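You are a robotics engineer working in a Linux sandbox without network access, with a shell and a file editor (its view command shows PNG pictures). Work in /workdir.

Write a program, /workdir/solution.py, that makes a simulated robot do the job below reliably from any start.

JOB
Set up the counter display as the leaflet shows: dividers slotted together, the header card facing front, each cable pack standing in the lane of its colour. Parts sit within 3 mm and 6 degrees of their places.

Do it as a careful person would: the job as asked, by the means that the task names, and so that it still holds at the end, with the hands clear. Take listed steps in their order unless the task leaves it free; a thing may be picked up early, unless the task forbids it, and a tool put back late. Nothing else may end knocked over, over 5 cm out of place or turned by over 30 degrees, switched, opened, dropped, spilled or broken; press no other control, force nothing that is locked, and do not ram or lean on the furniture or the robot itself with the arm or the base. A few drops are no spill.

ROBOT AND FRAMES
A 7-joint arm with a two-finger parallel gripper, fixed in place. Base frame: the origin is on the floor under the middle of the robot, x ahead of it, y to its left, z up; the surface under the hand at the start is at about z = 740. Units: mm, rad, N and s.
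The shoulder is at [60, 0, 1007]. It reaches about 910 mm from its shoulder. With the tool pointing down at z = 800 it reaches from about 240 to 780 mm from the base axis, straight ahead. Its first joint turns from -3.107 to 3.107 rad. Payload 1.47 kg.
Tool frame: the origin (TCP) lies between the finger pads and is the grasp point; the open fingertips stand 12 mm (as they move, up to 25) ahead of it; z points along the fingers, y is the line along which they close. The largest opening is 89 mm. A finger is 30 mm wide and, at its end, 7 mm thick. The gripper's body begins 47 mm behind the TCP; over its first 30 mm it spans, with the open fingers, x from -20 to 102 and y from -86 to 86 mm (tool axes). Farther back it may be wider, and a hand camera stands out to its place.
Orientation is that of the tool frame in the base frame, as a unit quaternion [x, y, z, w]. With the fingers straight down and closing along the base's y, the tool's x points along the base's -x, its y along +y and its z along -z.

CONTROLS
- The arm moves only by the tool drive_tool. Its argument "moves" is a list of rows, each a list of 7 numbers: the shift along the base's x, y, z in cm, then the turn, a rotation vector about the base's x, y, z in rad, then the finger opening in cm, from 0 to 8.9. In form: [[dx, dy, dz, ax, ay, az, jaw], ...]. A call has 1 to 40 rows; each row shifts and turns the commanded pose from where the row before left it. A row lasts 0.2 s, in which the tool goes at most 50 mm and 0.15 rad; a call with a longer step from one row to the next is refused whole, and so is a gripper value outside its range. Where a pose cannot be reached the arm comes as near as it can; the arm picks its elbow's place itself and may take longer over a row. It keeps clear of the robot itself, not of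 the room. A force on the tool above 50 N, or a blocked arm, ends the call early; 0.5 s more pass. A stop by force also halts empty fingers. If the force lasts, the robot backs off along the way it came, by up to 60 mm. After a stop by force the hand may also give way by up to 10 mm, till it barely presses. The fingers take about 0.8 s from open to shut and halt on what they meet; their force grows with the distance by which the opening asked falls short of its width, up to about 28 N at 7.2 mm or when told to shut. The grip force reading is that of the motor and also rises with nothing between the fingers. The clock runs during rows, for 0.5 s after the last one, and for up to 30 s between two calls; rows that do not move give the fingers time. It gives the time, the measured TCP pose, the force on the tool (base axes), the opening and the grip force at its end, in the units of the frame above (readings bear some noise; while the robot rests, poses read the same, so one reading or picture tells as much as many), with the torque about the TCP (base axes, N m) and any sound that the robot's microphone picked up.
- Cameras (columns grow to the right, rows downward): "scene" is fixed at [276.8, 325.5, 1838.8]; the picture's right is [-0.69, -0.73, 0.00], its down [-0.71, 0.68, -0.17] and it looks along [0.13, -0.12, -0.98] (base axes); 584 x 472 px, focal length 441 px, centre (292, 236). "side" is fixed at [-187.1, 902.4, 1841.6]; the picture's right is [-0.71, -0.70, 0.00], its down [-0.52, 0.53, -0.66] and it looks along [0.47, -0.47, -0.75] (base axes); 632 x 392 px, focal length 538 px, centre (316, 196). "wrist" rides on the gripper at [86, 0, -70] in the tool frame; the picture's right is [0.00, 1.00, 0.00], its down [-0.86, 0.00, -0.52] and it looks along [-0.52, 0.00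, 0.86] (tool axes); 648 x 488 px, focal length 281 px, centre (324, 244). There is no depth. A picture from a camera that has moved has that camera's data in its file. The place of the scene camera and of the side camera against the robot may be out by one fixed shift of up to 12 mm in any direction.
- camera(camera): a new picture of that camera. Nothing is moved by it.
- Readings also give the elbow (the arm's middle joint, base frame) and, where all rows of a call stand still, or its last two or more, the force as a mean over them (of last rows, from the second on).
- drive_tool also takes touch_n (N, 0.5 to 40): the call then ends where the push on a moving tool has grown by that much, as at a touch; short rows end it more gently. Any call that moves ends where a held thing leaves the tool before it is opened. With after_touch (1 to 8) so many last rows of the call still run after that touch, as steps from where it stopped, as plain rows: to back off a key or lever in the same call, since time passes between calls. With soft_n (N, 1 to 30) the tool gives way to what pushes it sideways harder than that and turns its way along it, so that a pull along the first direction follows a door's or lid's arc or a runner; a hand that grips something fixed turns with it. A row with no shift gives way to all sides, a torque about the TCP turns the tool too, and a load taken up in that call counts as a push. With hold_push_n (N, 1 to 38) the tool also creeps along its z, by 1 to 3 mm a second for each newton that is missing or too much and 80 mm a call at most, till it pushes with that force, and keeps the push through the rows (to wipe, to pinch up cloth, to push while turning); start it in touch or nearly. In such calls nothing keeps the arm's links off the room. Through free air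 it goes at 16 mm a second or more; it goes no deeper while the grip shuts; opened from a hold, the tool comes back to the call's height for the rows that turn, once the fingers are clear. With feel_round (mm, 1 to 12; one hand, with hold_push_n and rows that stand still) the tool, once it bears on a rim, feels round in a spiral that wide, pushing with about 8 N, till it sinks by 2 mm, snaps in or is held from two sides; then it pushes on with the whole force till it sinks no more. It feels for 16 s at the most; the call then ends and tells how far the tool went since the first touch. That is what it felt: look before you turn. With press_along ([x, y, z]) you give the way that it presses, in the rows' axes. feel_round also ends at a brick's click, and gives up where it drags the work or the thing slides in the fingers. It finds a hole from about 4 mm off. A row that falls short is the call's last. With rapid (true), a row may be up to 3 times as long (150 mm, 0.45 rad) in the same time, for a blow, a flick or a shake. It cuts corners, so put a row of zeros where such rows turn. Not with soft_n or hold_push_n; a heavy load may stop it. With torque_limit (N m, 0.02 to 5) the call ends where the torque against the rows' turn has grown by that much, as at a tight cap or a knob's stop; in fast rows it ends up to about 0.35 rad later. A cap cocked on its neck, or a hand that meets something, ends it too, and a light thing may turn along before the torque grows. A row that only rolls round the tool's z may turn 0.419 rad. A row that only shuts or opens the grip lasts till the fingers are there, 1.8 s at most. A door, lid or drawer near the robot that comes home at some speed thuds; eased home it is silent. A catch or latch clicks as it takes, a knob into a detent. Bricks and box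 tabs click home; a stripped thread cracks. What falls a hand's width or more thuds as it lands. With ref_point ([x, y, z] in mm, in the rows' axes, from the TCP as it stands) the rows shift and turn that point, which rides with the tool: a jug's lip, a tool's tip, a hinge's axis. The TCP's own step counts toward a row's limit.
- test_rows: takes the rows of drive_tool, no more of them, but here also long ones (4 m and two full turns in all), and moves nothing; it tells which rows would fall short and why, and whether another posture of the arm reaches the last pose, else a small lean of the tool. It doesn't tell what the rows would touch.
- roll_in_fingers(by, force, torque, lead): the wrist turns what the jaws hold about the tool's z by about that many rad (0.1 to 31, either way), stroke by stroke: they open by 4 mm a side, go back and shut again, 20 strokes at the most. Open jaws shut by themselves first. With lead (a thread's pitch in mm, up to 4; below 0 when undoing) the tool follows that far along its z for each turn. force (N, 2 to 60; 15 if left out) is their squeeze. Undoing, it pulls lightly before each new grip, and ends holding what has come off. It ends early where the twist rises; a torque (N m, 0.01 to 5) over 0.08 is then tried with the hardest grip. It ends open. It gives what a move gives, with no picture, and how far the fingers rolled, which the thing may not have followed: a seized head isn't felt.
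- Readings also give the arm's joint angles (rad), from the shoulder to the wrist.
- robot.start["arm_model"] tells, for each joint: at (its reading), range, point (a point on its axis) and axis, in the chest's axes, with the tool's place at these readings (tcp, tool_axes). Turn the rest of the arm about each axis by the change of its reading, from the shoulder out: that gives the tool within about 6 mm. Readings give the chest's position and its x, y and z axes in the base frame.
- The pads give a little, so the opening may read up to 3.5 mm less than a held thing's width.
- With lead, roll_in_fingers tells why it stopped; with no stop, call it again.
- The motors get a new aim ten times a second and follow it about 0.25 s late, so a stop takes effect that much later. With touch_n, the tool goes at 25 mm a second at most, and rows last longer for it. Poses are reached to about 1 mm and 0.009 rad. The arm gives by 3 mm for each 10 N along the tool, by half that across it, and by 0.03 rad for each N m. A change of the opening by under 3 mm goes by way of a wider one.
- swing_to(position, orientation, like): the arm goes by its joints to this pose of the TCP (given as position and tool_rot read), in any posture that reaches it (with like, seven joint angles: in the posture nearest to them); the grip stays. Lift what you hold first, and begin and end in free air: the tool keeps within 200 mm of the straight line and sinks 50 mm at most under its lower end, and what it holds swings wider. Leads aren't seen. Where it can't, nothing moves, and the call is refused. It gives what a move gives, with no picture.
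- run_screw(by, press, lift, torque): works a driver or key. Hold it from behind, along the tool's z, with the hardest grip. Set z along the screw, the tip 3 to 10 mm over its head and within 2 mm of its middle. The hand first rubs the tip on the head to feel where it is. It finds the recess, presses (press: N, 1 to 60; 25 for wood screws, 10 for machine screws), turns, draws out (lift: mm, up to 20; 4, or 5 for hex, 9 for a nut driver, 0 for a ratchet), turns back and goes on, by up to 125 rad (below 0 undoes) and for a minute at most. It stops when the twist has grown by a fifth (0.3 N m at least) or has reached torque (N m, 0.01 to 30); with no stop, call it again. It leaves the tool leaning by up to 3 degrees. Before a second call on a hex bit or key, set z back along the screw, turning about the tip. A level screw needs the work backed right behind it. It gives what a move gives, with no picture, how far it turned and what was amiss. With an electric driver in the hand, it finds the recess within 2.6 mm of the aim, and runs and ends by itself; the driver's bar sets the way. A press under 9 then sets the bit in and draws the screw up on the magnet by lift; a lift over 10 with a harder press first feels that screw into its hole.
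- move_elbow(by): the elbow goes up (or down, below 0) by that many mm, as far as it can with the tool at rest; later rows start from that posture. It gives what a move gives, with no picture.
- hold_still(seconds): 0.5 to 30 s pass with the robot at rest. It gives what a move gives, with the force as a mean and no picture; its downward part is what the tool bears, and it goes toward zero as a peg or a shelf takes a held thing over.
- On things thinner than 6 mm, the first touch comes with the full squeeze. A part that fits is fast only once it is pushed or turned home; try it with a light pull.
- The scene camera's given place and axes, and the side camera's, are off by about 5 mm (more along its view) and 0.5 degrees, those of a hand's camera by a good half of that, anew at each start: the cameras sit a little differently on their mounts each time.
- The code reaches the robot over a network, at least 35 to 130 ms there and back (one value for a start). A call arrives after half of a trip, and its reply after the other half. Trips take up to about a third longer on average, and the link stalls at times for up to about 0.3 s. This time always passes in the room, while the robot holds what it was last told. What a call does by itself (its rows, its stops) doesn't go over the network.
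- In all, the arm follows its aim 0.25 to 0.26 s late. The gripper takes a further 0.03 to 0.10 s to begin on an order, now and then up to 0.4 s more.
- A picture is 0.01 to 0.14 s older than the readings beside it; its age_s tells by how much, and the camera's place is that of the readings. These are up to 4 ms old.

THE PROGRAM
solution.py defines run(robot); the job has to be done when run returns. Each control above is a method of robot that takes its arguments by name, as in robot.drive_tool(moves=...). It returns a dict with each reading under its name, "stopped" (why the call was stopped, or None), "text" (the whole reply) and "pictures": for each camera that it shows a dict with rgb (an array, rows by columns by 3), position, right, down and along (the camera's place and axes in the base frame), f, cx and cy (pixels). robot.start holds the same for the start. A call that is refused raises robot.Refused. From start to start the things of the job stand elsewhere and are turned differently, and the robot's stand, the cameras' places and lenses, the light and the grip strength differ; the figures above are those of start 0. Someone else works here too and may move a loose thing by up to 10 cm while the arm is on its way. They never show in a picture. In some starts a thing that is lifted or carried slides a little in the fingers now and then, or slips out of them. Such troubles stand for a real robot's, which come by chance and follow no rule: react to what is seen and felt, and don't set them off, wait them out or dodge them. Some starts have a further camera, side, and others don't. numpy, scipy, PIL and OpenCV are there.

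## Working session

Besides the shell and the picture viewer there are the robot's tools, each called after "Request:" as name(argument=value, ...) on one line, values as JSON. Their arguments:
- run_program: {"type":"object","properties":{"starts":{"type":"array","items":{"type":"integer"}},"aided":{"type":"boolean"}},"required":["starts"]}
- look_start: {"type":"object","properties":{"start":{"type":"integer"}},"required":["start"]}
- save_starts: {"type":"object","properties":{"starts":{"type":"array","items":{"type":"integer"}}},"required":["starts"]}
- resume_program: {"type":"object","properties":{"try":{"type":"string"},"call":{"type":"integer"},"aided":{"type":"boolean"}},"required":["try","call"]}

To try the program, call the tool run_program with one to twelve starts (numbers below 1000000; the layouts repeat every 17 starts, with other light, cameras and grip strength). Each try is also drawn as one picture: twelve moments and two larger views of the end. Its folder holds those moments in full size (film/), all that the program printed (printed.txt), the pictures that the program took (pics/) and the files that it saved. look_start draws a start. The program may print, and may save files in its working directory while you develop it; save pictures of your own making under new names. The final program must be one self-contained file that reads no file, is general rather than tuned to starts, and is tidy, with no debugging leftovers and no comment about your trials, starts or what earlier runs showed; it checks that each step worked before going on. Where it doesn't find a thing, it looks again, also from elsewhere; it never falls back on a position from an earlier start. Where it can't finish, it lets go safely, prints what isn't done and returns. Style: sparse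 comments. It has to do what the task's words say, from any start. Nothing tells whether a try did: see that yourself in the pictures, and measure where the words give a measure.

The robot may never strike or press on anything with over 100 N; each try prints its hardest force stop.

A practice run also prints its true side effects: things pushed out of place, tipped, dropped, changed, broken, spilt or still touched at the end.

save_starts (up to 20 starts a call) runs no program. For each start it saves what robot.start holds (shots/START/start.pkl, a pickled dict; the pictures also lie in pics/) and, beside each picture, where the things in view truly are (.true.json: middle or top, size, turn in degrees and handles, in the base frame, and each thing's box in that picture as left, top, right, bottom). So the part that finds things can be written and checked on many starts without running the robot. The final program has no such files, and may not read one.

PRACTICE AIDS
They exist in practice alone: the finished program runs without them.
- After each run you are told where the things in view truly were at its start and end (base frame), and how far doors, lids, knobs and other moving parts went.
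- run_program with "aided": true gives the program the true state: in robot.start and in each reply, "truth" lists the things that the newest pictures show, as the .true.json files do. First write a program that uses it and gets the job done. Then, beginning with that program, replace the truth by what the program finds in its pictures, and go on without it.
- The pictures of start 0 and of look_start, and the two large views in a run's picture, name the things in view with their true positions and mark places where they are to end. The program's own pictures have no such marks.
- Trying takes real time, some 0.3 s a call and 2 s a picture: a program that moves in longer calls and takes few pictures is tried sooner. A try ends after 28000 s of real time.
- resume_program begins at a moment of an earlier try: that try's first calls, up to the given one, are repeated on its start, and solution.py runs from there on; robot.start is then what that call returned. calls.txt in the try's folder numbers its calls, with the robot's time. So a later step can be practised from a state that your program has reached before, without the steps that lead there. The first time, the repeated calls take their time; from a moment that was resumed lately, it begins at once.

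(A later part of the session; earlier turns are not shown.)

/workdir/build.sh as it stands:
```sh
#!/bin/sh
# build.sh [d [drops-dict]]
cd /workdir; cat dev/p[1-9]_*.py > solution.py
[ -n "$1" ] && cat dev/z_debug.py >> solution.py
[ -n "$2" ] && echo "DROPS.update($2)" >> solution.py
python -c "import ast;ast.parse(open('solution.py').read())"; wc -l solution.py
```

```bash
cd /workdir && cat dev/p6_job.py
```

```text
# The job.

NEEDED = [*((PACK, colour, 2) for colour in COLOURS), (CARD, "green", 1), (LONG, "white", 1), (SHORT, "white", 3)]
SWEEPS = [(540, 90, range(-50, 101, 25)), (370, -90, range(85, -66, -25)),
          (440, 90, range(-62, 114, 25)), (620, -90, range(113, -63, -25))]
LOOKOUT, ALL_ROUND = 965.0, rad([-135, -45, 45, 135])
HOVER, ENTERED, SEATED = 72.0, 32.0, 15.0
FEELERS = [(0, 0), (0, 0), (0, 0), (1.2, 0), (-1.2, 0), (0, 1.2), (0, -1.2), (2.2, 0), (-2.2, 0), (0, 0)]


class Job:
    def __init__(self, robot):
        self.robot, self.arm = robot, Arm(robot)
        self.lens = Lens(robot.start["pictures"]["wrist"], self.arm.pose)
        self.stand = self.table = self.plan = self.hold = None
        self.things, self.lost, self.steps = [], [], []

    @property
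    def places(self):
        return [place for step in self.steps for place in step]

    @property
    def loose(self):
        placed = [place.part for place in self.places]
        return [thing for thing in self.things if thing.kind in PARTS and thing not in placed]

    def assign(self, place, part):
        self.stand.riders = [rider for rider in self.stand.riders if rider is not place.part] + [part] * bool(part)
        place.part = part

    # Looking

    def look(self):
        picture = self.robot.camera(camera="wrist")["pictures"]["wrist"]
        return View(picture, self.arm.pose, self.arm.opening, self.lens)

    def look_from(self, pose):
        self.arm.jaw = OPEN
        self.arm.go(within_reach(pose))
        return self.look()

    def sweep(self, r, turn, angles):
        return [self.look_from(self.lens.aimed(polar(r, a, TABLE), a + rad(turn), rad(25), 460)) for a in rad(angles)]

    def look_around(self, target, headings, height=LOOKOUT):
        height = max([height] + [thing.hull[:, 2].max() + 45 for thing in self.things])
        distance = (height - self.lens.aimed(target, 0, 0, 1)[2, 3]) / self.lens.mount[2, 2]
        rolls = np.clip(np.sort(wrap(azimuth(target) - headings)), -2.8, 2.8)
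        return [self.look_from(self.lens.aimed(target, azimuth(target) - roll, 0, distance)) for roll in rolls]

    def take_stock(self):
        """Sweeps the table till the stand and all parts are found."""
        views = []
        for sweep in SWEEPS:
            views += self.sweep(*sweep)
            if not self.stand:
                self.lens.set_balance(views)
                self.find_stand(views)
            if self.stand and sweep is not SWEEPS[0] and self.find_parts(views):
                self.table = Table(views, self.things)
                return
        raise Trouble("not all parts were found" if self.stand else "the stand was not found")

    def find_stand(self, views):
        """The stand is the dark box with four coloured labels; it also serves to calibrate the camera."""
        for _, box in search(views, STAND, "dark", [], 3):
            close = self.look_around(box.middle, box.front + rad([0, 90, 180, 270])) if radius(box.middle) > 280 else []
            for pose in (box.pose, box.pose @ HALF_TURN) if close else ():
                stand = replace(box, pose=pose)
                calibrate(self.lens, close, stand)
                lanes, clearness = read_labels(close, stand.pose)
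                if clearness > 0.15:
                    stand.riders = [Thing(LABEL, c, stand.pose @ frame((x, FRONT, 0))) for x, c in zip(LANES, lanes)]
                    calibrate(self.lens, close + views, stand)
                    self.stand, self.things, self.steps = stand, [stand, *stand.riders], steps(stand, lanes)
                    return
                self.lens.mount = self.lens.given

    def find_parts(self, views):
        """Adds the parts that are not known yet; tells whether all are now."""
        complete = True
        for kind, paint, count in NEEDED:
            missing = count - sum((t.kind, t.paint) == (kind, paint) for t in self.things)
            if missing:
                others = [t for t in self.things if t.kind not in (RACK, HOLDER, LABEL)]
                found = [thing for score, thing in search(views, kind, paint, others) if score > 0.16][:missing]
                self.things += found + [Thing(RESTS[kind], "wood", t.pose) for t in found if kind in RESTS]
                complete &= len(found) == missing
        return complete

    def follow_stand(self, views):
        """Keeps up with small shifts of the stand; tells whether it is still seen there."""
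        pose, share = fit(views, self.stand, self.things, ON_TABLE)
        if share > 0.3:
            self.stand.move(pose)
        return share > 0.3

    def find_stand_again(self):
        old = self.stand.pose
        views = self.look_around(self.stand.middle, azimuth(old[:3, 3]) + ALL_ROUND, CRUISE)
        for sweep in SWEEPS:
            for _, pose in [(0, old), *sightings(views, STAND, "dark", [], 4)]:
                for turn in (np.eye(4), HALF_TURN):
                    self.stand.move(pose @ turn)
                    self.stand.move(fit(views, self.stand, self.things, ON_TABLE, (14, 8))[0])
                    if read_labels(views, self.stand.pose)[1] > 0.15 and self.follow_stand(views):
                        return
            self.stand.move(old)
            views += self.sweep(*sweep)
        raise Trouble("the stand was not found again")

    def find_again(self, part, views):
        """Finds a part that has fallen or been moved: in these views or in sweeps, then from close by."""
        for sweep in SWEEPS:
            part.pose, score = locate(views, part, self.things, self.table.points(4, 0))
            if score > 0.2:
                ground = part.middle * (1, 1, 0) + grid(range(-40, 41, 8), range(-40, 41, 8), [TABLE])
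                height = part.hull[:, 2].max() + 60
                close = self.look_around(part.middle, azimuth(part.middle) + ALL_ROUND, max(height, LOOKOUT))
                part.pose, score = locate(close, part, self.things, ground)
                if score > 0.4:
                    part.checked = True
                    self.lost.remove(part)
                    self.things.append(part)
                    return
            views = views + self.sweep(*sweep)
        raise Trouble(f"the {part} was not found again")

    def lose(self, part):
        self.things.remove(part)
        self.lost.append(part)

    def review(self, spot):
        """Looks round a spot and finds again whatever is no longer where it was."""
        views = self.look_around(spot * (1, 1, 0) + TABLE * UP, azimuth(spot) + ALL_ROUND, CRUISE - 40)
        if np.linalg.norm((self.stand.middle - spot)[:2]) < 220 and not self.follow_stand(views):
            self.find_stand_again()
        for part in self.loose:
            if np.linalg.norm((part.middle - spot)[:2]) < 220:
                pose, share = measure(views, part, self.things)
                part.checked = share > 0.45
                if part.checked:
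                    part.pose = pose
                else:
                    self.lose(part)
        for part in sorted(self.lost, key=lambda part: -part.kind.size[0]):
            self.find_again(part, views)

    # Handling

    def approach(self, plan):
        """Measures a standing part from close by, with the hand above it."""
        part = plan.part
        side = -part.pose[:3, 1]
        if part.kind is not CARD and side @ outward(part.pose) > 0:
            side = -side
        aside = {PACK: 0, CARD: 60}.get(part.kind, 40)
        view = self.look_from(shifted(plan.pick, 80 * UP + aside * side))
        pose, share = measure([view], part, self.things)
        if share > 0.5:
            part.pose = pose
        elif not part.checked:
            raise Trouble(f"the {part} is not where it was")
        part.checked = False

    def grasp(self, plan):
        arm, part, grip = self.arm, plan.part, plan.grip
        way = way_out(plan.pick)
        if part.standing and plan.place.base is self.stand:
            self.approach(plan)
            arm.jaw = grip.jaws[0]
            arm.glide(shifted(plan.pick, 70 * way), shifted(plan.pick, 40 * way), step=15)
        else:
            arm.jaw = grip.jaws[0]
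            arm.go(shifted(plan.pick, 45 * way))
            arm.trim(shifted(plan.pick, 45 * way), [(0, 0, 25)], 0.8)
        stop = shifted(plan.pick, 7 * way * grip.by_edges)
        if not arm.line(stop, step=5, touch_n=4):
            raise Trouble(f"the hand met something on its way to the {part}")
        arm.trim(stop, [(0, 0, 25)], 0.8)
        if grip.by_edges:
            arm.line(shifted(arm.aim, -9 * way), step=0.6, touch_n=3)
        arm.grip(max(grip.width - 12, 0))
        if not max(0.5 * grip.width, grip.width - 5) < arm.opening < grip.width + 2:
            arm.grip(grip.jaws[0])
            raise Trouble(f"the {part} was not gripped")
        # The pads square the part up and centre it; in their plane it stays as it was.
        off = twist(inv(arm.pose) @ plan.pick) * (1, 0, not grip.by_edges, 0, not grip.by_edges, 0)
        self.plan, self.hold = plan, frame(off[:3], off[3:]) @ inv(grip.tool)

    def carry(self, goal):
        """Takes the held part above a tool pose, no higher than it needs to clear what is in the way."""
        arm, part = self.arm, self.plan.part
        arm.glide(shifted(arm.aim, 30 * UP), step=8)
        points = np.vstack([apply(self.hold, part.kind.hull), *map(corners, hand_boxes(arm.opening))])
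        for level in TABLE + np.array([122, 200, 275]):
            route = arm.route(goal, points, level)
            swept = np.vstack([apply(between(a, b, share), points)
                               for a, b in zip(route[1:], route[2:]) for share in (0, 0.33, 0.67, 1)])
            if min(self.table.gap(swept), *(t.gap(swept) for t in self.things if t is not part)) > 15:
                break
        arm.glide(*route, step=16)

    def take_aim(self, plan):
        """Sees how the part hangs and where the stand is; gives the tool pose that seats the part."""
        if plan.place.base is self.stand:
            view, part = self.look(), replace(plan.part, pose=self.arm.pose @ self.hold)
            others = [thing for thing in self.things if thing is not plan.part] + [part]
            if part.kind is PACK:
                starts = [shifted(part.pose, -slid * UP) for slid in (0, 5, 10, 15)]
                pose, share = fit_from([view], part, [], (0.7, 2, 4, 0.05, 0.01, 0.03), starts)
                if share > 0.3:
                    part.pose, self.hold = pose, inv(self.arm.pose) @ pose
            elif part.kind is not CARD:
                # A held divider lies in the tool's middle plane, so any offset seen is the camera's.
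                pose, share = fit([view], part, others, (0, 0.5, 0, 0, 0, 0), (4, 2, 2))
                if share > 0.5:
                    self.lens.mount = shifted(self.lens.mount, (part.pose - pose)[:3, 3] @ self.arm.pose[:3, :3])
            pose, share = fit([view], self.stand, others, ON_TABLE)
            if share < 0.2:
                raise Trouble("the stand is not where it was")
            self.stand.move(pose)
        return plan.goal @ inv(self.hold)

    def set_down(self, plan):
        arm, kind, base = self.arm, plan.part.kind, plan.place.base
        half = kind.size[0] / 2
        stride, force, torque = (20, 3, 1) if kind is PACK else (2.5, 4, 0.2)
        ahead = -45 * self.stand.pose[:3, 1] * (kind is PACK and base is self.stand)
        self.carry(shifted(plan.goal @ inv(self.hold), ahead))
        goal = self.take_aim(plan)
        arm.glide(way_up(goal, arm.aim[2, 3])[0], shifted(goal, HOVER * UP), step=16)
        along = 0.0
        for across, turn in FEELERS:
            goal = self.take_aim(plan) @ self.hold @ upright(along, across, 0, turn / half) @ inv(self.hold)
            arm.trim(shifted(goal, HOVER * UP), apply(self.hold, [(-half, 0, 0), (half, 0, 0)]), 0.5)
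            if arm.feel_down(shifted(goal, ENTERED * UP), stride, force, torque):
                arm.line(shifted(arm.aim, ((plan.early or -4) - ENTERED) * UP), step=1.2, touch_n=5)
            if base and base.kind in GROOVES and (arm.pose - goal)[2, 3] > SEATED:
                arm.feel_round()
            if (arm.pose - goal)[2, 3] < max(plan.early + 2.5, SEATED):
                plan.part.pose = plan.goal
                return self.release()
            along += 0.8 * np.clip(arm.torque @ (goal @ self.hold)[:3, 1] / 0.15, -1, 1) * (base is self.stand)
            arm.glide(shifted(arm.aim, (HOVER - (arm.pose - goal)[2, 3]) * UP), step=8)
        raise Trouble(f"the {plan.part} does not go in")

    def release(self):
        jaw, self.plan = self.plan.grip.jaws[1], None
        self.arm.grip(jaw)
        self.arm.glide(shifted(self.arm.aim, 40 * way_out(self.arm.aim)), step=8)
        self.arm.rise()

    def choose(self, places, parts, grips):
        return choose(places, parts, grips, self.things, self.table, self.arm.chain)

    def set_aside(self, part):
        """Moves a part to where it can be gripped better, and as near to upright as one grip allows."""
        grips = any_grips(part.kind)
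        plan = next(filter(None, (self.choose(places, [part], grips) for places in perches(part, self.things, self.table))), None)
        if plan:
            self.grasp(plan)
            self.set_down(plan)
            self.review(part.middle)
        return bool(plan)

    def bring(self, places):
        """One move toward filling these places; parts that lie astray on the stand go first."""
        for place, part in itertools.product(places, self.loose):
            if place.holds(part):
                return self.assign(place, part)
        astray = [part for part in self.loose
                  if (np.abs(apply(inv(self.stand.pose), part.hull)[:, :2]) < (122, 48)).all(1).any()]
        wanted = [part for part in self.loose if any(place.takes(part) for place in places)]
        for parts in (astray, wanted):
            plan = self.choose(places, [part for part in parts if part in wanted], top_grips(places[0].kind))
            if plan:
                self.grasp(plan)
                self.set_down(plan)
                return self.assign(plan.place, plan.part)
            if any(self.set_aside(part) for part in parts):
                return
        near = [part for part in self.loose if part not in wanted and min(part.gap(t.hull) for t in wanted) < 40]
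        if not any(self.set_aside(part) for part in near):
            raise Trouble(f"the hand cannot get at the {wanted[0]}")

    def inspect(self, places):
        """Looks at the parts in these places and reopens those that are off."""
        dividers = places[0].paint == "white"
        headings = self.stand.front + rad([-40, 140 if dividers else 40])
        views = self.look_around(self.stand.middle + 35 * UP, headings, LOOKOUT + 15)
        if not self.follow_stand(views):
            raise Trouble("the stand is not where it was")
        for place in places:
            part = place.part
            slack = (2, 2, 0, 0.03 * (part.kind is CARD), 0, 0.03)
            pose, share = fit(views, part, self.things, slack)
            if share < 0.5:
                starts = [shifted(part.pose, high * UP) for high in (5, 15, 25, 35)]
                raised, better = fit_from(views, part, self.things, (2, 2, 3, 0.03, 0.03, 0.03), starts)
                pose, share = (raised, better) if better > share + 0.15 else (pose, share)
            part.pose = pose
            if share < 0.25 or not place.holds(part):
                self.assign(place, None)
            if share < 0.25:
                self.lose(part)
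        if self.lost:
            raise Trouble(f"the {self.lost[0]} is not in its place")

    def withdraw(self):
        """Puts back what the hand holds and lifts it clear."""
        arm, plan = self.arm, self.plan
        if plan:
            part = plan.part
            try:
                arm.grip(arm.jaw)
                if arm.opening > arm.jaw + 1.5:
                    rest = next((t for t in self.things if t.kind in GROOVES and t.gap(part.hull) < -5), None)
                    origin = Place("back", part.kind, part.paint, rest, inv(rest.pose) @ part.pose if rest else part.pose)
                    return self.set_down(Plan(origin, part, plan.grip, origin.seat))
            except Trouble:
                arm.line(shifted(arm.aim, (TABLE - arm.aim[2, 3]) * UP * (arm.opening > arm.jaw + 1.5)), step=4, touch_n=4)
            self.lose(part)
            self.release()
        arm.rise()

    def fill(self, steps):
        """Does the last of these steps, and what has come undone of the others."""
        shown = [place for step in steps for place in step if (place.paint == "white") == (steps[-1][0].paint == "white")]
        spot = None
        for _ in range(10):
            try:
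                if spot is not None:
                    self.withdraw()
                    self.review(spot)
                spot = None
                for step in steps:
                    for _ in range(len(step) + 6):
                        if empty := [place for place in step if not place.part]:
                            self.bring(empty)
                    if not all(place.part for place in step):
                        raise Trouble("moving the parts did not help")
                self.inspect(shown)
                if all(place.part for place in shown):
                    return
            except Trouble as why:
                print(f"Trying again: {why}.")
                spot = self.arm.pose[:3, 3]
        raise Trouble("a step would not work")


def run(robot):
    job = Job(robot)
    try:
        job.take_stock()
        for count in range(len(job.steps)):
            job.fill(job.steps[:count + 1])
    except Trouble as why:
        print(f"Stopped: {why}.")
        with suppress(Trouble):
            job.withdraw()
    undone = [place.name for place in job.places if not place.part] if job.steps else ["everything"]
    print(f"Not done: {'; '.join(undone)}." if undone else "The display is set up.")
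```

```bash
cd /workdir && cat dev/z_debug.py; cat dev/t8.py; cat dev/replay.py; cat dev/score.py
```

```text
import pickle, time, traceback
np.set_printoptions(precision=1, suppress=True, linewidth=200)
TR = []; LOG = []; ST = {}
DROPS = {}
def tr(*x): TR.append(f"{len(LOG)} " + ' '.join(f'{v:.2f}' if isinstance(v, float) else str(v) for v in x))
SN = {}
def snap():
    i = ST.pop('snap', 0)
    if i:
        j = ST['job']; rep = LOG[i - 1][2]
        SN[i] = dict(pic=rep['pictures']['wrist'], truth=rep.get('truth'), pose=j.arm.pose, opening=j.arm.opening, mount=j.lens.mount, given=j.lens.given, balance=j.lens.balance, things=[(t.kind.name, t.paint, j.arm.pose @ j.hold if h else t.pose.copy(), h) for t in j.things for h in [bool(j.plan) and t is j.plan.part]])
class Rec:
    def __init__(s, r): s.r, s.start, s.Refused = r, r.start, r.Refused
    def __getattr__(s, n):
        def f(**k):
            snap(); fake = False
            if n == 'drive_tool' and ST.get('drop') is not None:
                m = k['moves']
                if ST['drop'] < len(m):
                    d = ST['drop']; w = ST['job'].arm.opening / 10 + 0.5
                    k = dict(moves=m[:d] + [[*r[:6], w] for r in m[d:d + 3]]); fake = True; ST['drop'] = None
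                else: ST['drop'] -= len(m)
            try: rep = getattr(s.r, n)(**k)
            except s.r.Refused as e: LOG.append((n, k, str(e))); tr('REFUSED', str(e)[:200]); raise
            if fake:
                rep = dict(s.r.drive_tool(moves=[[0, 0, 0, 0, 0, 0, m[0][6]]])); rep['stopped'] = 'practice: the held thing left the tool'
            LOG.append((n, k, rep))
            if n == 'camera': ST['snap'] = len(LOG)
            if rep.get('truth'): ST['truth'] = rep['truth']
            if rep.get('stopped'): tr('   stop:', rep['stopped'][:60], np.array(rep['contact_force']), np.array(rep['position']))
            if 'feel_round' in k: tr('  FEEL', [l for l in rep['text'].split('\n') if 'feel' in l or 'felt' in l][:2])
            return rep
        return f
def deg6(T): t = twist(T); return np.concatenate([t[:3], np.degrees(t[3:])])
def spy(owner, name, say, before=None):
    old = owner[name] if isinstance(owner, dict) else getattr(owner, name)
    def new(*a, **k):
        if before: before(*a, **k)
        ST['d'] = ST.get('d', 0) + (name in ('fit_from', 'search', 'locate'))
        try: r = old(*a, **k)
        finally: ST['d'] -= name in ('fit_from', 'search', 'locate')
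        if not ST['d'] and say: say(r, *a, **k)
        return r
    if isinstance(owner, dict): owner[name] = new
    else: setattr(owner, name, new)
def _fit(r, views, thing, *a, **k): tr('  fit', thing, float(r[1]), deg6(inv(thing.pose) @ r[0]))
def _loc(a, goal):
    j = ST['job']; return deg6(inv(goal @ j.hold) @ a.pose @ j.hold) if j.plan else deg6(inv(goal) @ a.pose)
def _state(t):
    c = [q for q in ST.get('truth') or [] if q['name'] == str(t)]; q = min(c, key=lambda q: np.linalg.norm(q['centre'] - t.middle), default=None)
    return (t.middle, 'up', (t.pose[2, :3] * 100).round(), 'TRUE', *((q['centre'] - t.middle, q['tilt']) if q else ()))
def _tilt(T): return round(np.degrees(np.arccos(-T[2, 2])))
def _carry(j, goal):
    p = DROPS.get(j.plan.part.kind.name, 0)
    if j.plan.place.base is j.stand and ST.get('n', 0) < 4 and ST['rng'].random() < p and id(j.plan.part) not in ST:
        ST[id(j.plan.part)] = 1; ST['n'] = ST.get('n', 0) + 1; ST['drop'] = int(ST['rng'].integers(2, 30)); tr('INJECT', ST['drop'])
G = globals()
spy(G, 'fit', _fit); spy(G, 'fit_from', _fit)
spy(G, 'search', lambda r, v, kind, paint, *a: tr('search', kind.name, paint, [(round(float(s), 2), *t.middle[:2].round().astype(int).tolist()) for s, t in r]))
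spy(G, 'calibrate', lambda r, lens, v, st: tr('calib', lens.mount[:3, 3], st.pose[:3, 3], 'labels', read_labels(v[:4], st.pose)[1]))
spy(G, 'locate', lambda r, v, t, *a: tr('LOCATE', t, len(v), float(r[1]), *_state(replace(t, pose=r[0]))))
spy(G, 'choose', lambda p, pl, parts, *a: tr('PLAN', p.place.name, p.part, p.part.middle.round(), 'tilts', _tilt(p.pick), _tilt(p.drop), 'w', p.grip.width, 'to', (p.goal @ p.part.kind.pivot)[:3, 3].round(), p.goal[2, :3].round()) if p else parts and tr('NOPLAN', parts[0], len(pl), pl and pl[0].name))
spy(Arm, 'trim', lambda r, a, goal, *x: tr('  trim', _loc(a, goal)))
spy(Arm, 'feel_down', lambda r, a, goal, *x: tr('  down' if r else '  CATCH', _loc(a, goal), a.force, (a.torque * 100).round()))
spy(Job, 'grasp', lambda r, j, p: tr('  held', j.arm.opening, deg6(inv(p.pick) @ j.arm.pose)))
spy(Job, 'carry', lambda r, j, g: (ST.update(drop=None), tr('  carried', round(j.plan.part.kind.lowest(j.arm.pose @ j.hold) - TABLE))), _carry)
spy(Job, 'release', None, lambda j: tr('  seated', deg6(inv(j.plan.goal) @ j.arm.pose @ j.hold), 'w', j.arm.opening))
spy(Job, 'review', lambda r, j, s: [tr('REVIEW', t, *_state(t)) for t in j.loose if t.checked and not t.standing])
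spy(Job, 'inspect', lambda r, j, pl: [tr('INSPECT', p.name, bool(p.part), min((deg6(inv(p.pose(s) @ p.kind.pivot) @ t.pose @ p.kind.pivot) for s in p.seats()), key=lambda e: abs(e[5]))) for p, t in ST['pl']], lambda j, pl: ST.update(pl=[(p, p.part) for p in pl]))
spy(Job, '__init__', lambda r, j, *a: ST.update(job=j))
_print = print
def print(*a): tr('PRINT', *a); _print(*a)
_run = run
def run(robot):
    t0 = time.time(); ST['rng'] = np.random.default_rng(int(robot.start['pictures']['wrist']['rgb'].sum()))
    try: _run(Rec(robot))
    except BaseException: print(traceback.format_exc()[-700:])
    tr('time', time.time() - t0, time.process_time())
    open('trace.txt', 'w').write('\n'.join(TR) + '\n')
    snap(); pickle.dump((dict(robot.start), LOG, SN), open('rec.pkl', 'wb'))
"""offline planner on a recorded layout: scene(d) -> things, table, chain"""
exec(open('/workdir/dev/replay.py').read())
def scene(d):
    start,LOG,SN=record(d); ks=sorted(SN); k1=[k for k in ks if len(SN[k]['things'])>19][0]
    v,th=state(SN[k1]); V=[state(SN[k])[0] for k in ks if k<=k1]
    for w in V: w.lens=v.lens; w.refresh()
    th[0].riders=th[1:5]
    return th,Table(V,th),Chain(start,frame(start['position'],Rotation.from_quat(start['tool_rot']).as_rotvec()))
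def tilt(T): return round(np.degrees(np.arccos(-T[2,2])))
def aside(part,th,table,chain):
    for i,pl in enumerate(perches(part,th,table)):
        p=choose(pl,[part],any_grips(part.kind),th,table,chain)
        if p: part.pose=p.goal; return f' [aside{i} w{p.grip.width} {tilt(p.pick if 0 else p.drop)}]'
if __name__=='__main__':
  for d in sys.argv[1:]:
    th,table,chain=scene(d); t0=time.time(); out=d; placed=[]
    for step in steps(th[0],COLOURS):
        todo=list(step)
        while todo:
            parts=[t for t in th if t not in placed and any(p.takes(t) for p in todo)]
            p=choose(todo,parts,top_grips(todo[0].kind),th,table,chain)
            if not p:
                r=aside(parts[0],th,table,chain); out+=r or ' FAIL'
                if not r or out.count('aside')>3: todo.pop()
                continue
            out+=f' {str(p.part)[0]}{tilt(p.pick)}'; p.part.pose=p.goal; placed.append(p.part); todo.remove(p.place)
    print(out,round(time.time()-t0),flush=True)
"""replay(dir, upto): runs the try's own solution.py on its recorded replies; SN[call] = snapshots after each stand/part fit"""
import pickle,sys,os,copy,glob; sys.path.insert(0,'/workdir')
from mont import mont
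def record(d): return pickle.load(open(glob.glob(f'/workdir/runs/{d}')[0]+'/rec.pkl','rb'))
def replay(d): return record(d)[2]
def deg6(T): t = twist(T); return np.concatenate([t[:3], np.degrees(t[3:])])
exec(open('/workdir/dev/load.py').read())
BY={k.name:k for k in globals().copy().values() if isinstance(k,Kind)}
def state(s):
    lens=Lens(s['pic'],s['pose']); lens.mount,lens.given,lens.balance=s['mount'],s['given'],s['balance']
    return View(s['pic'],s['pose'],s['opening'],lens),[Thing(BY[k],p,T) for k,p,T,h in s['things']]
def show(SN,calls,cols=2,sc=1,out='/tmp/a.png',reach=2):
    ims=[]
    for c in calls:
        v,th=state(SN[c]); ims.append(draw(v,[t for t in th if t.paint!='wood'],th,reach,sc))
    mont(ims,out,cols,1)
def near(SN,c): return max(k for k in SN if k<=c)
def crops(items,cols=2,out='/tmp/a.png',size=(320,250),sc=2):
    """items: (dir, call, (x,y))"""
    ims=[]; last=None
    for d,c,(x,y) in items:
        if d!=last: SN=replay(d); last=d
        v,th=state(SN[near(SN,c)]); im=draw(v,[t for t in th if t.paint!='wood'],th,2,sc); ims.append(im[int(sc*y):int(sc*(y+size[1])),int(sc*x):int(sc*(x+size[0]))])
    mont(ims,out,cols,1)
exec(open('/workdir/dev/replay.py').read())
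def truth_rel(truth):
    st=[t for t in truth if t['name']=='display stand'][0]; S=upright(*st['centre'][:2],TABLE,rad(st['yaw'])); out=[]
    for t in truth:
        if t['name'] in KINDS and t is not st:
            p=apply(inv(S),t['centre'])
            if abs(p[0])<130 and abs(p[1])<60:
                k=KINDS[t['name']][0]
                goal={LONG:(0,MIDLINE,30),SHORT:(round(p[0]/60)*60,MIDLINE,30),CARD:(0,CARD_SLOT,91.5),PACK:(round((p[0]-30)/60)*60+30,ROWS[int(p[1]<-4)],55)}[k]
                out.append((t['name'][:6],goal,p-goal,np.degrees(wrap(rad(t['yaw']-st['yaw']),np.pi/2)),t['tilt']))
    return out
if __name__=='__main__':
  for d in sys.argv[1:]:
    SN=replay(d); print(d)
    for n,g,e,y,t in truth_rel(SN[max(SN)]['truth']): print(' ',n,g[:2],e.round(1),round(y,1),t)
```

```bash
cd /workdir && ./build.sh d && cat dev/load.py dev/ed.py dev/slip.py && ls runs | tail -12
```

```text
1547 solution.py
import pickle,glob,sys,time; sys.path.insert(0,'/workdir')
from mont import mont
for _f in sorted(glob.glob('/workdir/dev/p[1-9]_*.py')): exec(compile(open(_f).read(),_f,'exec'))
np.set_printoptions(precision=2,suppress=True,linewidth=200)
KINDS={'display stand':(STAND,'dark'),'long divider':(LONG,'white'),'short divider':(SHORT,'white'),'header card':(CARD,'green'),**{c+' cable pack':(PACK,c) for c in COLOURS}}
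def true_thing(t):
    k,p=KINDS[t['name']]; return Thing(k,p,upright(*t['centre'][:2],t['foot_top_z'][0],rad(t['yaw'])))
def draw(view,things,others=None,reach=2,sc=1):
    im=cv2.resize((255*np.clip(view.raw*view.lens.balance/255,0,1)**.8).astype(np.uint8),None,fx=sc,fy=sc,interpolation=cv2.INTER_CUBIC)
    for t in things:
        _,uv,_=outline(view,t,t.pose,others or things,reach)
        for q in uv: cv2.circle(im,tuple(((q+.5)*sc-.5).round().astype(int)),0,(255,0,255),-1)
        for q in match(view,t,t.pose,others or things,reach).uv: cv2.circle(im,tuple(((q+.5)*sc-.5).round().astype(int)),0,(0,255,0),-1)
    return im
def boot(log,mode=0):
    if mode:
        P=[frame(l['pic']['position'],Rotation.from_matrix(np.transpose([l['pic'][n] for n in ('right','down','along')])).as_rotvec()) for l in log]
        x=np.linalg.lstsq(np.vstack([np.hstack([l['pose'][:3,:3],np.eye(3)]) for l in log]),np.hstack([p[:3,3]-l['pose'][:3,3] for p,l in zip(P,log)]),rcond=None)[0]
        M=frame(x[:3],np.mean([turn_of(inv(l['pose'])@p) for p,l in zip(P,log)],0))
        log=[dict(l,pose=between(l['pose'],shifted(p,-x[3:])@inv(M),mode)) for p,l in zip(P,log)]
    lens=Lens(log[0]['pic'],log[0]['pose']); V=[View(l['pic'],l['pose'],l['opening'],lens) for l in log]
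    S=[v for v,l in zip(V,log) if l['tag']=='survey']; C=[v for v,l in zip(V,log) if l['tag']=='stand']; lens.set_balance(S)
    R=search(S,STAND,'dark',[],3); st=R[0][1]
    L=[read_labels(C,st.pose@upright(0,0,0,t))[1] for t in (0,np.pi)]; k=int(np.argmax(L)); st.pose=st.pose@upright(0,0,0,k*np.pi)
    st.riders=[Thing(LABEL,c,st.pose@frame((x,-49.75,0))) for x,c in zip(LANES,COLOURS)]
    calibrate(lens,C+S,st); [v.refresh() for v in V]
    return lens,V,S,C,st,R,L,k
def sub(p,*pairs):
    p='/workdir/dev/'+p; s=open(p).read()
    for a,b in pairs:
        assert s.count(a)==1,(p,a,s.count(a)); s=s.replace(a,b)
    open(p,'w').write(s)
exec(open('/workdir/dev/replay.py').read())
for d in sys.argv[1:]:
    start,LOG,SN=record(d); print('==',d)
    for i,(n,k,rep) in enumerate(LOG):
        if isinstance(rep,dict) and 'left the tool' in (rep.get('stopped') or ''):
            for j in range(i-4,i+2):
                n,k,rep=LOG[j]
                print(j+1,n,len(k.get('moves',[])),rep.get('clock'),rep.get('position'),rep.get('grip_width'),rep.get('grip_force'),rep.get('stopped'),rep.get('sound'),[x for x in rep if x not in ('clock','position','grip_width','grip_force','stopped','text','pictures','truth','tool_rot','contact_force','wrist_torque','joint angles','elbow','chest position','chest axes')])
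            print(LOG[i][2]['text'][:400])
012_start43
012_start44
012_start46
012_start49
013_start19
013_start23
013_start28
013_start33
013_start34
013_start37
013_start44
013_start49
```

Request:
run_program(starts=[23,34,37,44,19,33], aided=true)

```text
start 23: the program ran to its end; ended at 140 s after 64 calls; force stops 0; side effects: none; picture: runs/014_start23/film.png
truly, at the start (base frame, mm): display stand middle [314.0, 501.0, 769.0], turned -27.0 degrees; long divider middle [163.0, 771.0, 770.0], turned -45.0 degrees; short divider middle [85.0, 778.0, 770.0], turned -45.0 degrees; short divider middle [170.0, 693.0, 770.0], turned -45.0 degrees; short divider middle [198.0, 806.0, 770.0], turned -45.0 degrees; header card middle [622.0, 409.0, 831.0], turned -45.0 degrees; red cable pack middle [431.0, 346.0, 791.0], turned -55.0 degrees; red cable pack middle [510.0, 278.0, 791.0], turned -29.0 degrees; yellow cable pack middle [293.0, 339.0, 791.0], turned -39.0 degrees; yellow cable pack middle [583.0, 239.0, 791.0], turned -38.0 degrees; blue cable pack middle [575.0, 148.0, 791.0], turned -133.0 degrees; blue cable pack middle [525.0, 415.0, 791.0], turned -72.0 degrees; orange cable pack middle [595.0, 308.0, 791.0], turned -40.0 degrees; orange cable pack middle [422.0, 251.0, 791.0], turned -26.0 degrees
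truly, at the end (base frame, mm): display stand middle [314.0, 501.0, 769.0], turned -27.0 degrees; long divider middle [163.0, 771.0, 770.0], turned -45.0 degrees; short divider middle [85.0, 778.0, 770.0], turned -45.0 degrees; short divider middle [170.0, 693.0, 770.0], turned -45.0 degrees; short divider middle [198.0, 806.0, 770.0], turned -45.0 degrees; header card middle [622.0, 409.0, 831.0], turned -45.0 degrees; red cable pack middle [431.0, 346.0, 791.0], turned -55.0 degrees; red cable pack middle [510.0, 278.0, 791.0], turned -29.0 degrees; yellow cable pack middle [293.0, 339.0, 791.0], turned -39.0 degrees; yellow cable pack middle [583.0, 239.0, 791.0], turned -38.0 degrees; blue cable pack middle [575.0, 148.0, 791.0], turned -133.0 degrees; blue cable pack middle [525.0, 415.0, 791.0], turned -72.0 degrees; orange cable pack middle [595.0, 308.0, 791.0], turned -40.0 degrees; orange cable pack middle [422.0, 251.0, 791.0], turned -26.0 degrees
Stopped: the arm did not get there (stopped in row 24: the arm was blocked (arm near the robot's body); the commanded pose is now the measured one).
Not done: long divider; short divider at 0 mm; short divider at -60 mm; short divider at 60 mm; header card; red pack, back row; yellow pack, back row; blue pack, back row; orange pack, back row; red pack, front row; yellow pack, front row; blue pack, front row; orange pack, front row.

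start 34: the program ran to its end; ended at 830 s after 449 calls; force stops 0; side effects: none; picture: runs/014_start34/film.png
truly, at the start (base frame, mm): display stand middle [491.0, 270.0, 769.0], turned -85.0 degrees; long divider middle [510.0, 580.0, 770.0], turned -90.0 degrees; short divider middle [460.0, 640.0, 770.0], turned -90.0 degrees; short divider middle [460.0, 520.0, 770.0], turned -90.0 degrees; short divider middle [560.0, 580.0, 770.0], turned -90.0 degrees; header card middle [579.0, 0.0, 831.0], turned -90.0 degrees; red cable pack middle [317.0, 21.0, 791.0], turned -164.0 degrees; red cable pack middle [353.0, -83.0, 791.0], turned -96.0 degrees; yellow cable pack middle [404.0, 91.0, 791.0], turned -85.0 degrees; yellow cable pack middle [511.0, -161.0, 791.0], turned -63.0 degrees; blue cable pack middle [429.0, -54.0, 791.0], turned -71.0 degrees; blue cable pack middle [330.0, 174.0, 791.0], turned -80.0 degrees; orange cable pack middle [511.0, 29.0, 791.0], turned -105.0 degrees; orange cable pack middle [283.0, 93.0, 791.0], turned -98.0 degrees
truly, at the end (base frame, mm): display stand middle [494.0, 272.0, 769.0], turned -85.0 degrees; long divider middle [490.0, 272.0, 770.0], turned -85.0 degrees; short divider middle [490.0, 272.0, 770.0], turned -175.0 degrees; short divider middle [496.0, 213.0, 770.0], turned -175.0 degrees; short divider middle [485.0, 332.0, 770.0], turned -174.0 degrees; header card middle [539.0, 276.0, 831.0], turned -85.0 degrees; red cable pack middle [504.0, 364.0, 795.0], turned -85.0 degrees; red cable pack middle [458.0, 360.0, 795.0], turned -86.0 degrees; yellow cable pack middle [467.0, 301.0, 795.0], turned -85.0 degrees; yellow cable pack middle [508.0, 303.0, 795.0],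 turned -87.0 degrees; blue cable pack middle [515.0, 245.0, 795.0], turned -83.0 degrees; blue cable pack middle [471.0, 241.0, 795.0], turned -84.0 degrees; orange cable pack middle [477.0, 182.0, 795.0], turned -83.0 degrees; orange cable pack middle [521.0, 184.0, 795.0], turned -83.0 degrees
The display is set up.

start 37: the program ran to its end; ended at 536 s after 332 calls; force stops 0; side effects: none; picture: runs/014_start37/film.png
truly, at the start (base frame, mm): display stand middle [220.0, 467.0, 769.0], turned -47.0 degrees; long divider middle [57.0, 735.0, 770.0], turned -45.0 degrees; short divider middle [-21.0, 742.0, 770.0], turned -45.0 degrees; short divider middle [64.0, 658.0, 770.0], turned -45.0 degrees; short divider middle [92.0, 771.0, 770.0], turned -45.0 degrees; header card middle [515.0, 374.0, 831.0], turned -45.0 degrees; red cable pack middle [389.0, 274.0, 791.0], turned -42.0 degrees; red cable pack middle [317.0, 184.0, 791.0], turned -54.0 degrees; yellow cable pack middle [224.0, 290.0, 791.0], turned -50.0 degrees; yellow cable pack middle [458.0, 121.0, 791.0], turned -47.0 degrees; blue cable pack middle [399.0, 67.0, 791.0], turned -27.0 degrees; blue cable pack middle [396.0, 401.0, 791.0], turned -56.0 degrees; orange cable pack middle [467.0, 255.0, 791.0], turned -58.0 degrees; orange cable pack middle [343.0, 235.0, 791.0], turned -56.0 degrees
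truly, at the end (base frame, mm): display stand middle [221.0, 468.0, 769.0], turned -47.0 degrees; long divider middle [218.0, 465.0, 770.0], turned -47.0 degrees; short divider middle [-21.0, 742.0, 770.0], turned -45.0 degrees; short divider middle [259.0, 421.0, 770.0], turned -137.0 degrees; short divider middle [218.0, 465.0, 770.0], turned -137.0 degrees; header card middle [515.0, 374.0, 831.0], turned -45.0 degrees; red cable pack middle [389.0, 274.0, 791.0], turned -42.0 degrees; red cable pack middle [317.0, 184.0, 791.0], turned -54.0 degrees; yellow cable pack middle [224.0, 290.0, 791.0], turned -50.0 degrees; yellow cable pack middle [458.0, 121.0, 791.0], turned -47.0 degrees; blue cable pack middle [399.0, 67.0, 791.0], turned -27.0 degrees; blue cable pack middle [396.0, 401.0, 791.0], turned -56.0 degrees; orange cable pack middle [467.0, 255.0, 791.0], turned -58.0 degrees; orange cable pack middle [343.0, 235.0, 791.0], turned -56.0 degrees
Trying again: the part slipped out.
Trying again: the hand cannot get at the short divider.
Trying again: the hand cannot get at the short divider.
Trying again: the hand cannot get at the short divider.
Trying again: the hand cannot get at the short divider.
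Trying again: the hand cannot get at the short divider.
Trying again: the hand cannot get at the short divider.
Trying again: the hand cannot get at the short divider.
Trying again: the hand cannot get at the short divider.
Trying again: the hand cannot get at the short divider.
Stopped: a step would not work.
Not done: short divider at -60 mm; header card; red pack, back row; yellow pack, back row; blue pack, back row; orange pack, back row; red pack, front row; yellow pack, front row; blue pack, front row; orange pack, front row.

start 44: the program ran to its end; ended at 810 s after 426 calls; force stops 0; side effects: none; picture: runs/014_start44/film.png
truly, at the start (base frame, mm): display stand middle [310.0, 370.0, 769.0], turned -145.0 degrees; long divider middle [127.0, 665.0, 770.0], turned -45.0 degrees; short divider middle [50.0, 672.0, 770.0], turned -45.0 degrees; short divider middle [134.0, 587.0, 770.0], turned -45.0 degrees; short divider middle [163.0, 700.0, 770.0], turned -45.0 degrees; header card middle [586.0, 303.0, 831.0], turned -45.0 degrees; red cable pack middle [500.0, 279.0, 791.0], turned -43.0 degrees; red cable pack middle [420.0, 73.0, 791.0], turned -73.0 degrees; yellow cable pack middle [355.0, 227.0, 791.0], turned -74.0 degrees; yellow cable pack middle [575.0, 111.0, 791.0], turned -54.0 degrees; blue cable pack middle [542.0, 31.0, 791.0], turned -139.0 degrees; blue cable pack middle [410.0, 284.0, 791.0], turned -28.0 degrees; orange cable pack middle [550.0, 196.0, 791.0], turned -96.0 degrees; orange cable pack middle [437.0, 191.0, 791.0], turned -38.0 degrees
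truly, at the end (base frame, mm): display stand middle [311.0, 370.0, 769.0], turned -145.0 degrees; long divider middle [309.0, 374.0, 770.0], turned -145.0 degrees; short divider middle [358.0, 408.0, 770.0], turned -55.0 degrees; short divider middle [308.0, 374.0, 770.0], turned -55.0 degrees; short divider middle [259.0, 339.0, 770.0], turned -55.0 degrees; header card middle [335.0, 335.0, 831.0], turned -145.0 degrees; red cable pack middle [395.0, 408.0, 795.0], turned -143.0 degrees; red cable pack middle [370.0, 444.0, 795.0], turned -145.0 degrees; yellow cable pack middle [320.0, 410.0, 795.0], turned -147.0 degrees; yellow cable pack middle [346.0, 373.0, 795.0], turned -147.0 degrees; blue cable pack middle [297.0, 338.0, 795.0], turned -146.0 degrees; blue cable pack middle [272.0, 374.0, 795.0], turned -145.0 degrees; orange cable pack middle [248.0, 304.0, 795.0], turned -143.0 degrees; orange cable pack middle [222.0, 341.0, 795.0], turned -143.0 degrees; leaflet middle [411.0, 706.0, 873.0], turned -57.0 degrees
The display is set up.

start 19: the program ran to its end; ended at 1200 s after 632 calls; force stops 0; side effects: none; picture: runs/014_start19/film.png
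truly, at the start (base frame, mm): display stand middle [444.0, 258.0, 769.0], turned -97.0 degrees; long divider middle [510.0, 530.0, 770.0], turned -90.0 degrees; short divider middle [460.0, 590.0, 770.0], turned -90.0 degrees; short divider middle [460.0, 470.0, 770.0], turned -90.0 degrees; short divider middle [560.0, 530.0, 770.0], turned -90.0 degrees; header card middle [579.0, -50.0, 831.0], turned -90.0 degrees; red cable pack middle [447.0, -12.0, 791.0], turned -97.0 degrees; red cable pack middle [364.0, -17.0, 791.0], turned -44.0 degrees; yellow cable pack middle [406.0, 59.0, 791.0], turned -79.0 degrees; yellow cable pack middle [467.0, -122.0, 791.0], turned -75.0 degrees; blue cable pack middle [307.0, -187.0, 791.0], turned -51.0 degrees; blue cable pack middle [483.0, 88.0, 791.0], turned -86.0 degrees; orange cable pack middle [505.0, -30.0, 791.0], turned -89.0 degrees; orange cable pack middle [294.0, -32.0, 791.0], turned -72.0 degrees
truly, at the end (base frame, mm): display stand middle [446.0, 258.0, 769.0], turned -96.0 degrees; long divider middle [442.0, 259.0, 770.0], turned -96.0 degrees; short divider middle [436.0, 199.0, 770.0], turned 174.0 degrees; short divider middle [443.0, 258.0, 770.0], turned 174.0 degrees; short divider middle [449.0, 318.0, 770.0], turned 174.0 degrees; header card middle [489.0, 254.0, 831.0], turned -96.0 degrees; red cable pack middle [428.0, 351.0, 795.0], turned -99.0 degrees; red cable pack middle [473.0, 345.0, 795.0], turned -98.0 degrees; yellow cable pack middle [423.0, 291.0, 795.0], turned -97.0 degrees; yellow cable pack middle [468.0, 286.0, 795.0], turned -96.0 degrees; blue cable pack middle [462.0, 226.0, 795.0], turned -97.0 degrees; blue cable pack middle [550.0, 87.0, 755.0], turned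 -91.0 degrees; orange cable pack middle [411.0, 173.0, 795.0], turned 84.0 degrees; orange cable pack middle [455.0, 167.0, 795.0], turned -97.0 degrees
Trying again: the arm did not get there (out of reach).
Trying again: the hand met something on its way to the blue cable pack.
Trying again: the hand met something on its way to the blue cable pack.
Trying again: the hand met something on its way to the blue cable pack.
Trying again: the hand met something on its way to the blue cable pack.
Trying again: the hand met something on its way to the blue cable pack.
Trying again: the hand met something on its way to the blue cable pack.
Trying again: the hand met something on its way to the blue cable pack.
Trying again: the hand met something on its way to the blue cable pack.
Trying again: the hand met something on its way to the blue cable pack.
Stopped: a step would not work.
Not done: blue pack, front row.

start 33: the program ran to its end; ended at 1555 s after 798 calls; force stops 0; side effects: none; picture: runs/014_start33/film.png
truly, at the start (base frame, mm): display stand middle [321.0, 513.0, 769.0], turned -56.0 degrees; long divider middle [127.0, 735.0, 770.0], turned -45.0 degrees; short divider middle [50.0, 742.0, 770.0], turned -45.0 degrees; short divider middle [134.0, 658.0, 770.0], turned -45.0 degrees; short divider middle [163.0, 771.0, 770.0], turned -45.0 degrees; header card middle [586.0, 374.0, 831.0], turned -45.0 degrees; red cable pack middle [541.0, 316.0, 791.0], turned -43.0 degrees; red cable pack middle [406.0, 254.0, 791.0], turned 162.0 degrees; yellow cable pack middle [279.0, 288.0, 791.0], turned -58.0 degrees; yellow cable pack middle [573.0, 176.0, 791.0], turned -49.0 degrees; blue cable pack middle [520.0, 108.0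, 791.0], turned -34.0 degrees; blue cable pack middle [425.0, 359.0, 791.0], turned -158.0 degrees; orange cable pack middle [608.0, 264.0, 791.0], turned 89.0 degrees; orange cable pack middle [334.0, 212.0, 791.0], turned -51.0 degrees; leaflet middle [378.0, 735.0, 873.0], turned -46.0 degrees
truly, at the end (base frame, mm): display stand middle [323.0, 512.0, 769.0], turned -56.0 degrees; long divider middle [320.0, 511.0, 770.0], turned -56.0 degrees; short divider middle [320.0, 510.0, 770.0], turned -146.0 degrees; short divider middle [354.0, 460.0, 770.0], turned -146.0 degrees; short divider middle [287.0, 560.0, 770.0], turned -146.0 degrees; header card middle [360.0, 537.0, 831.0], turned -56.0 degrees; red cable pack middle [251.0, 572.0, 795.0], turned -58.0 degrees; red cable pack middle [286.0, 597.0, 795.0], turned 120.0 degrees; yellow cable pack middle [285.0, 522.0, 795.0], turned -55.0 degrees; yellow cable pack middle [320.0, 548.0, 795.0], turned -54.0 degrees; blue cable pack middle [356.0, 498.0, 795.0], turned -55.0 degrees; blue cable pack middle [487.0, 371.0, 755.0], turned -82.0 degrees; orange cable pack middle [387.0, 448.0, 795.0], turned 125.0 degrees; orange cable pack middle [351.0, 424.0, 795.0], turned -55.0 degrees; leaflet middle [378.0, 735.0, 873.0], turned -46.0 degrees
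Trying again: the part slipped out.
Trying again: the part slipped out.
Trying again: the hand met something on its way to the blue cable pack.
Trying again: the arm did not get there (out of reach).
Trying again: the part slipped out.
Trying again: the arm did not get there (out of reach).
Trying again: the arm did not get there (out of reach).
Trying again: the arm did not get there (out of reach).
Trying again: the arm did not get there (out of reach).
Trying again: the arm did not get there (out of reach).
Trying again: the arm did not get there (out of reach).
Trying again: the arm did not get there (out of reach).
Stopped: a step would not work.
Not done: blue pack, front row.
```

```bash
cd /workdir && cat runs/014_start23/trace.txt | cut -c1-220; tail -8 runs/014_start23/calls.txt | cut -c1-250
```

```text
16 search stand dark [(0.91, 316, 497), (0.51, -75, 165), (0.46, 320, -228)]
31 calib [ 86.5   1.3 -72.8] [315.5 504.2 739.8] labels 0.00
31 calib [ 91.9   0.7 -72.5] [313.5 501.5 739.9] labels 0.73
31 calib [ 91.6   0.9 -71.9] [313.7 501.3 739.3] labels 0.75
46 search cable pack red [(0.51, 431, 346), (0.44, 511, 278), (0.02, 544, 266)]
46 search cable pack yellow [(0.72, 293, 339), (0.59, 583, 239), (0.0, 559, 484)]
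46 search cable pack blue [(0.55, 575, 149), (0.51, 526, 415)]
46 search cable pack orange [(0.77, 595, 307), (0.7, 422, 252)]
46 search header card green [(0.16, 621, 408), (0.02, 636, 420), (0.01, 509, 519), (0.0, 700, 353), (0.0, 678, 282)]
46 search long divider white [(0.31, 141, 722), (0.0, -297, 805), (0.0, -308, 155), (0.0, 400, 782), (0.0, 210, -818)]
46 search short divider white [(0.36, 198, 806), (0.0, -292, 78), (0.0, -262, 40), (0.0, 140, -842), (0.0, 334, 834)]
62 search header card green [(0.22, 620, 408), (0.02, 635, 420), (0.01, 509, 519), (0.0, 696, 358), (0.0, 678, 282)]
62 search short divider white [(0.01, 332, 839), (0.0, 140, -842), (0.0, 253, 865), (0.0, 88, -820), (0.0, 522, 761)]
63 REFUSED it found no way there; nothing moved
64    stop: stopped in row 24: the arm was blocked (arm near the robot's [0.4 0.7 0.1] [-155.   505.1 1094.4]
64 PRINT Stopped: the arm did not get there (stopped in row 24: the arm was blocked (arm near the robot's body); the commanded pose is now the measured one).
64 PRINT Not done: long divider; short divider at 0 mm; short divider at -60 mm; short divider at 60 mm; header card; red pack, back row; yellow pack, back row; blue pack, back row; orange pack, back row; red pack, front
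64 time 245.54 74.79
56 102.0 s camera
57 103.3 s swing_to
58 103.3 s camera
59 104.6 s swing_to
60 104.7 s camera
61 106.1 s swing_to
62 106.1 s camera
63 139.7 s drive_tool
```

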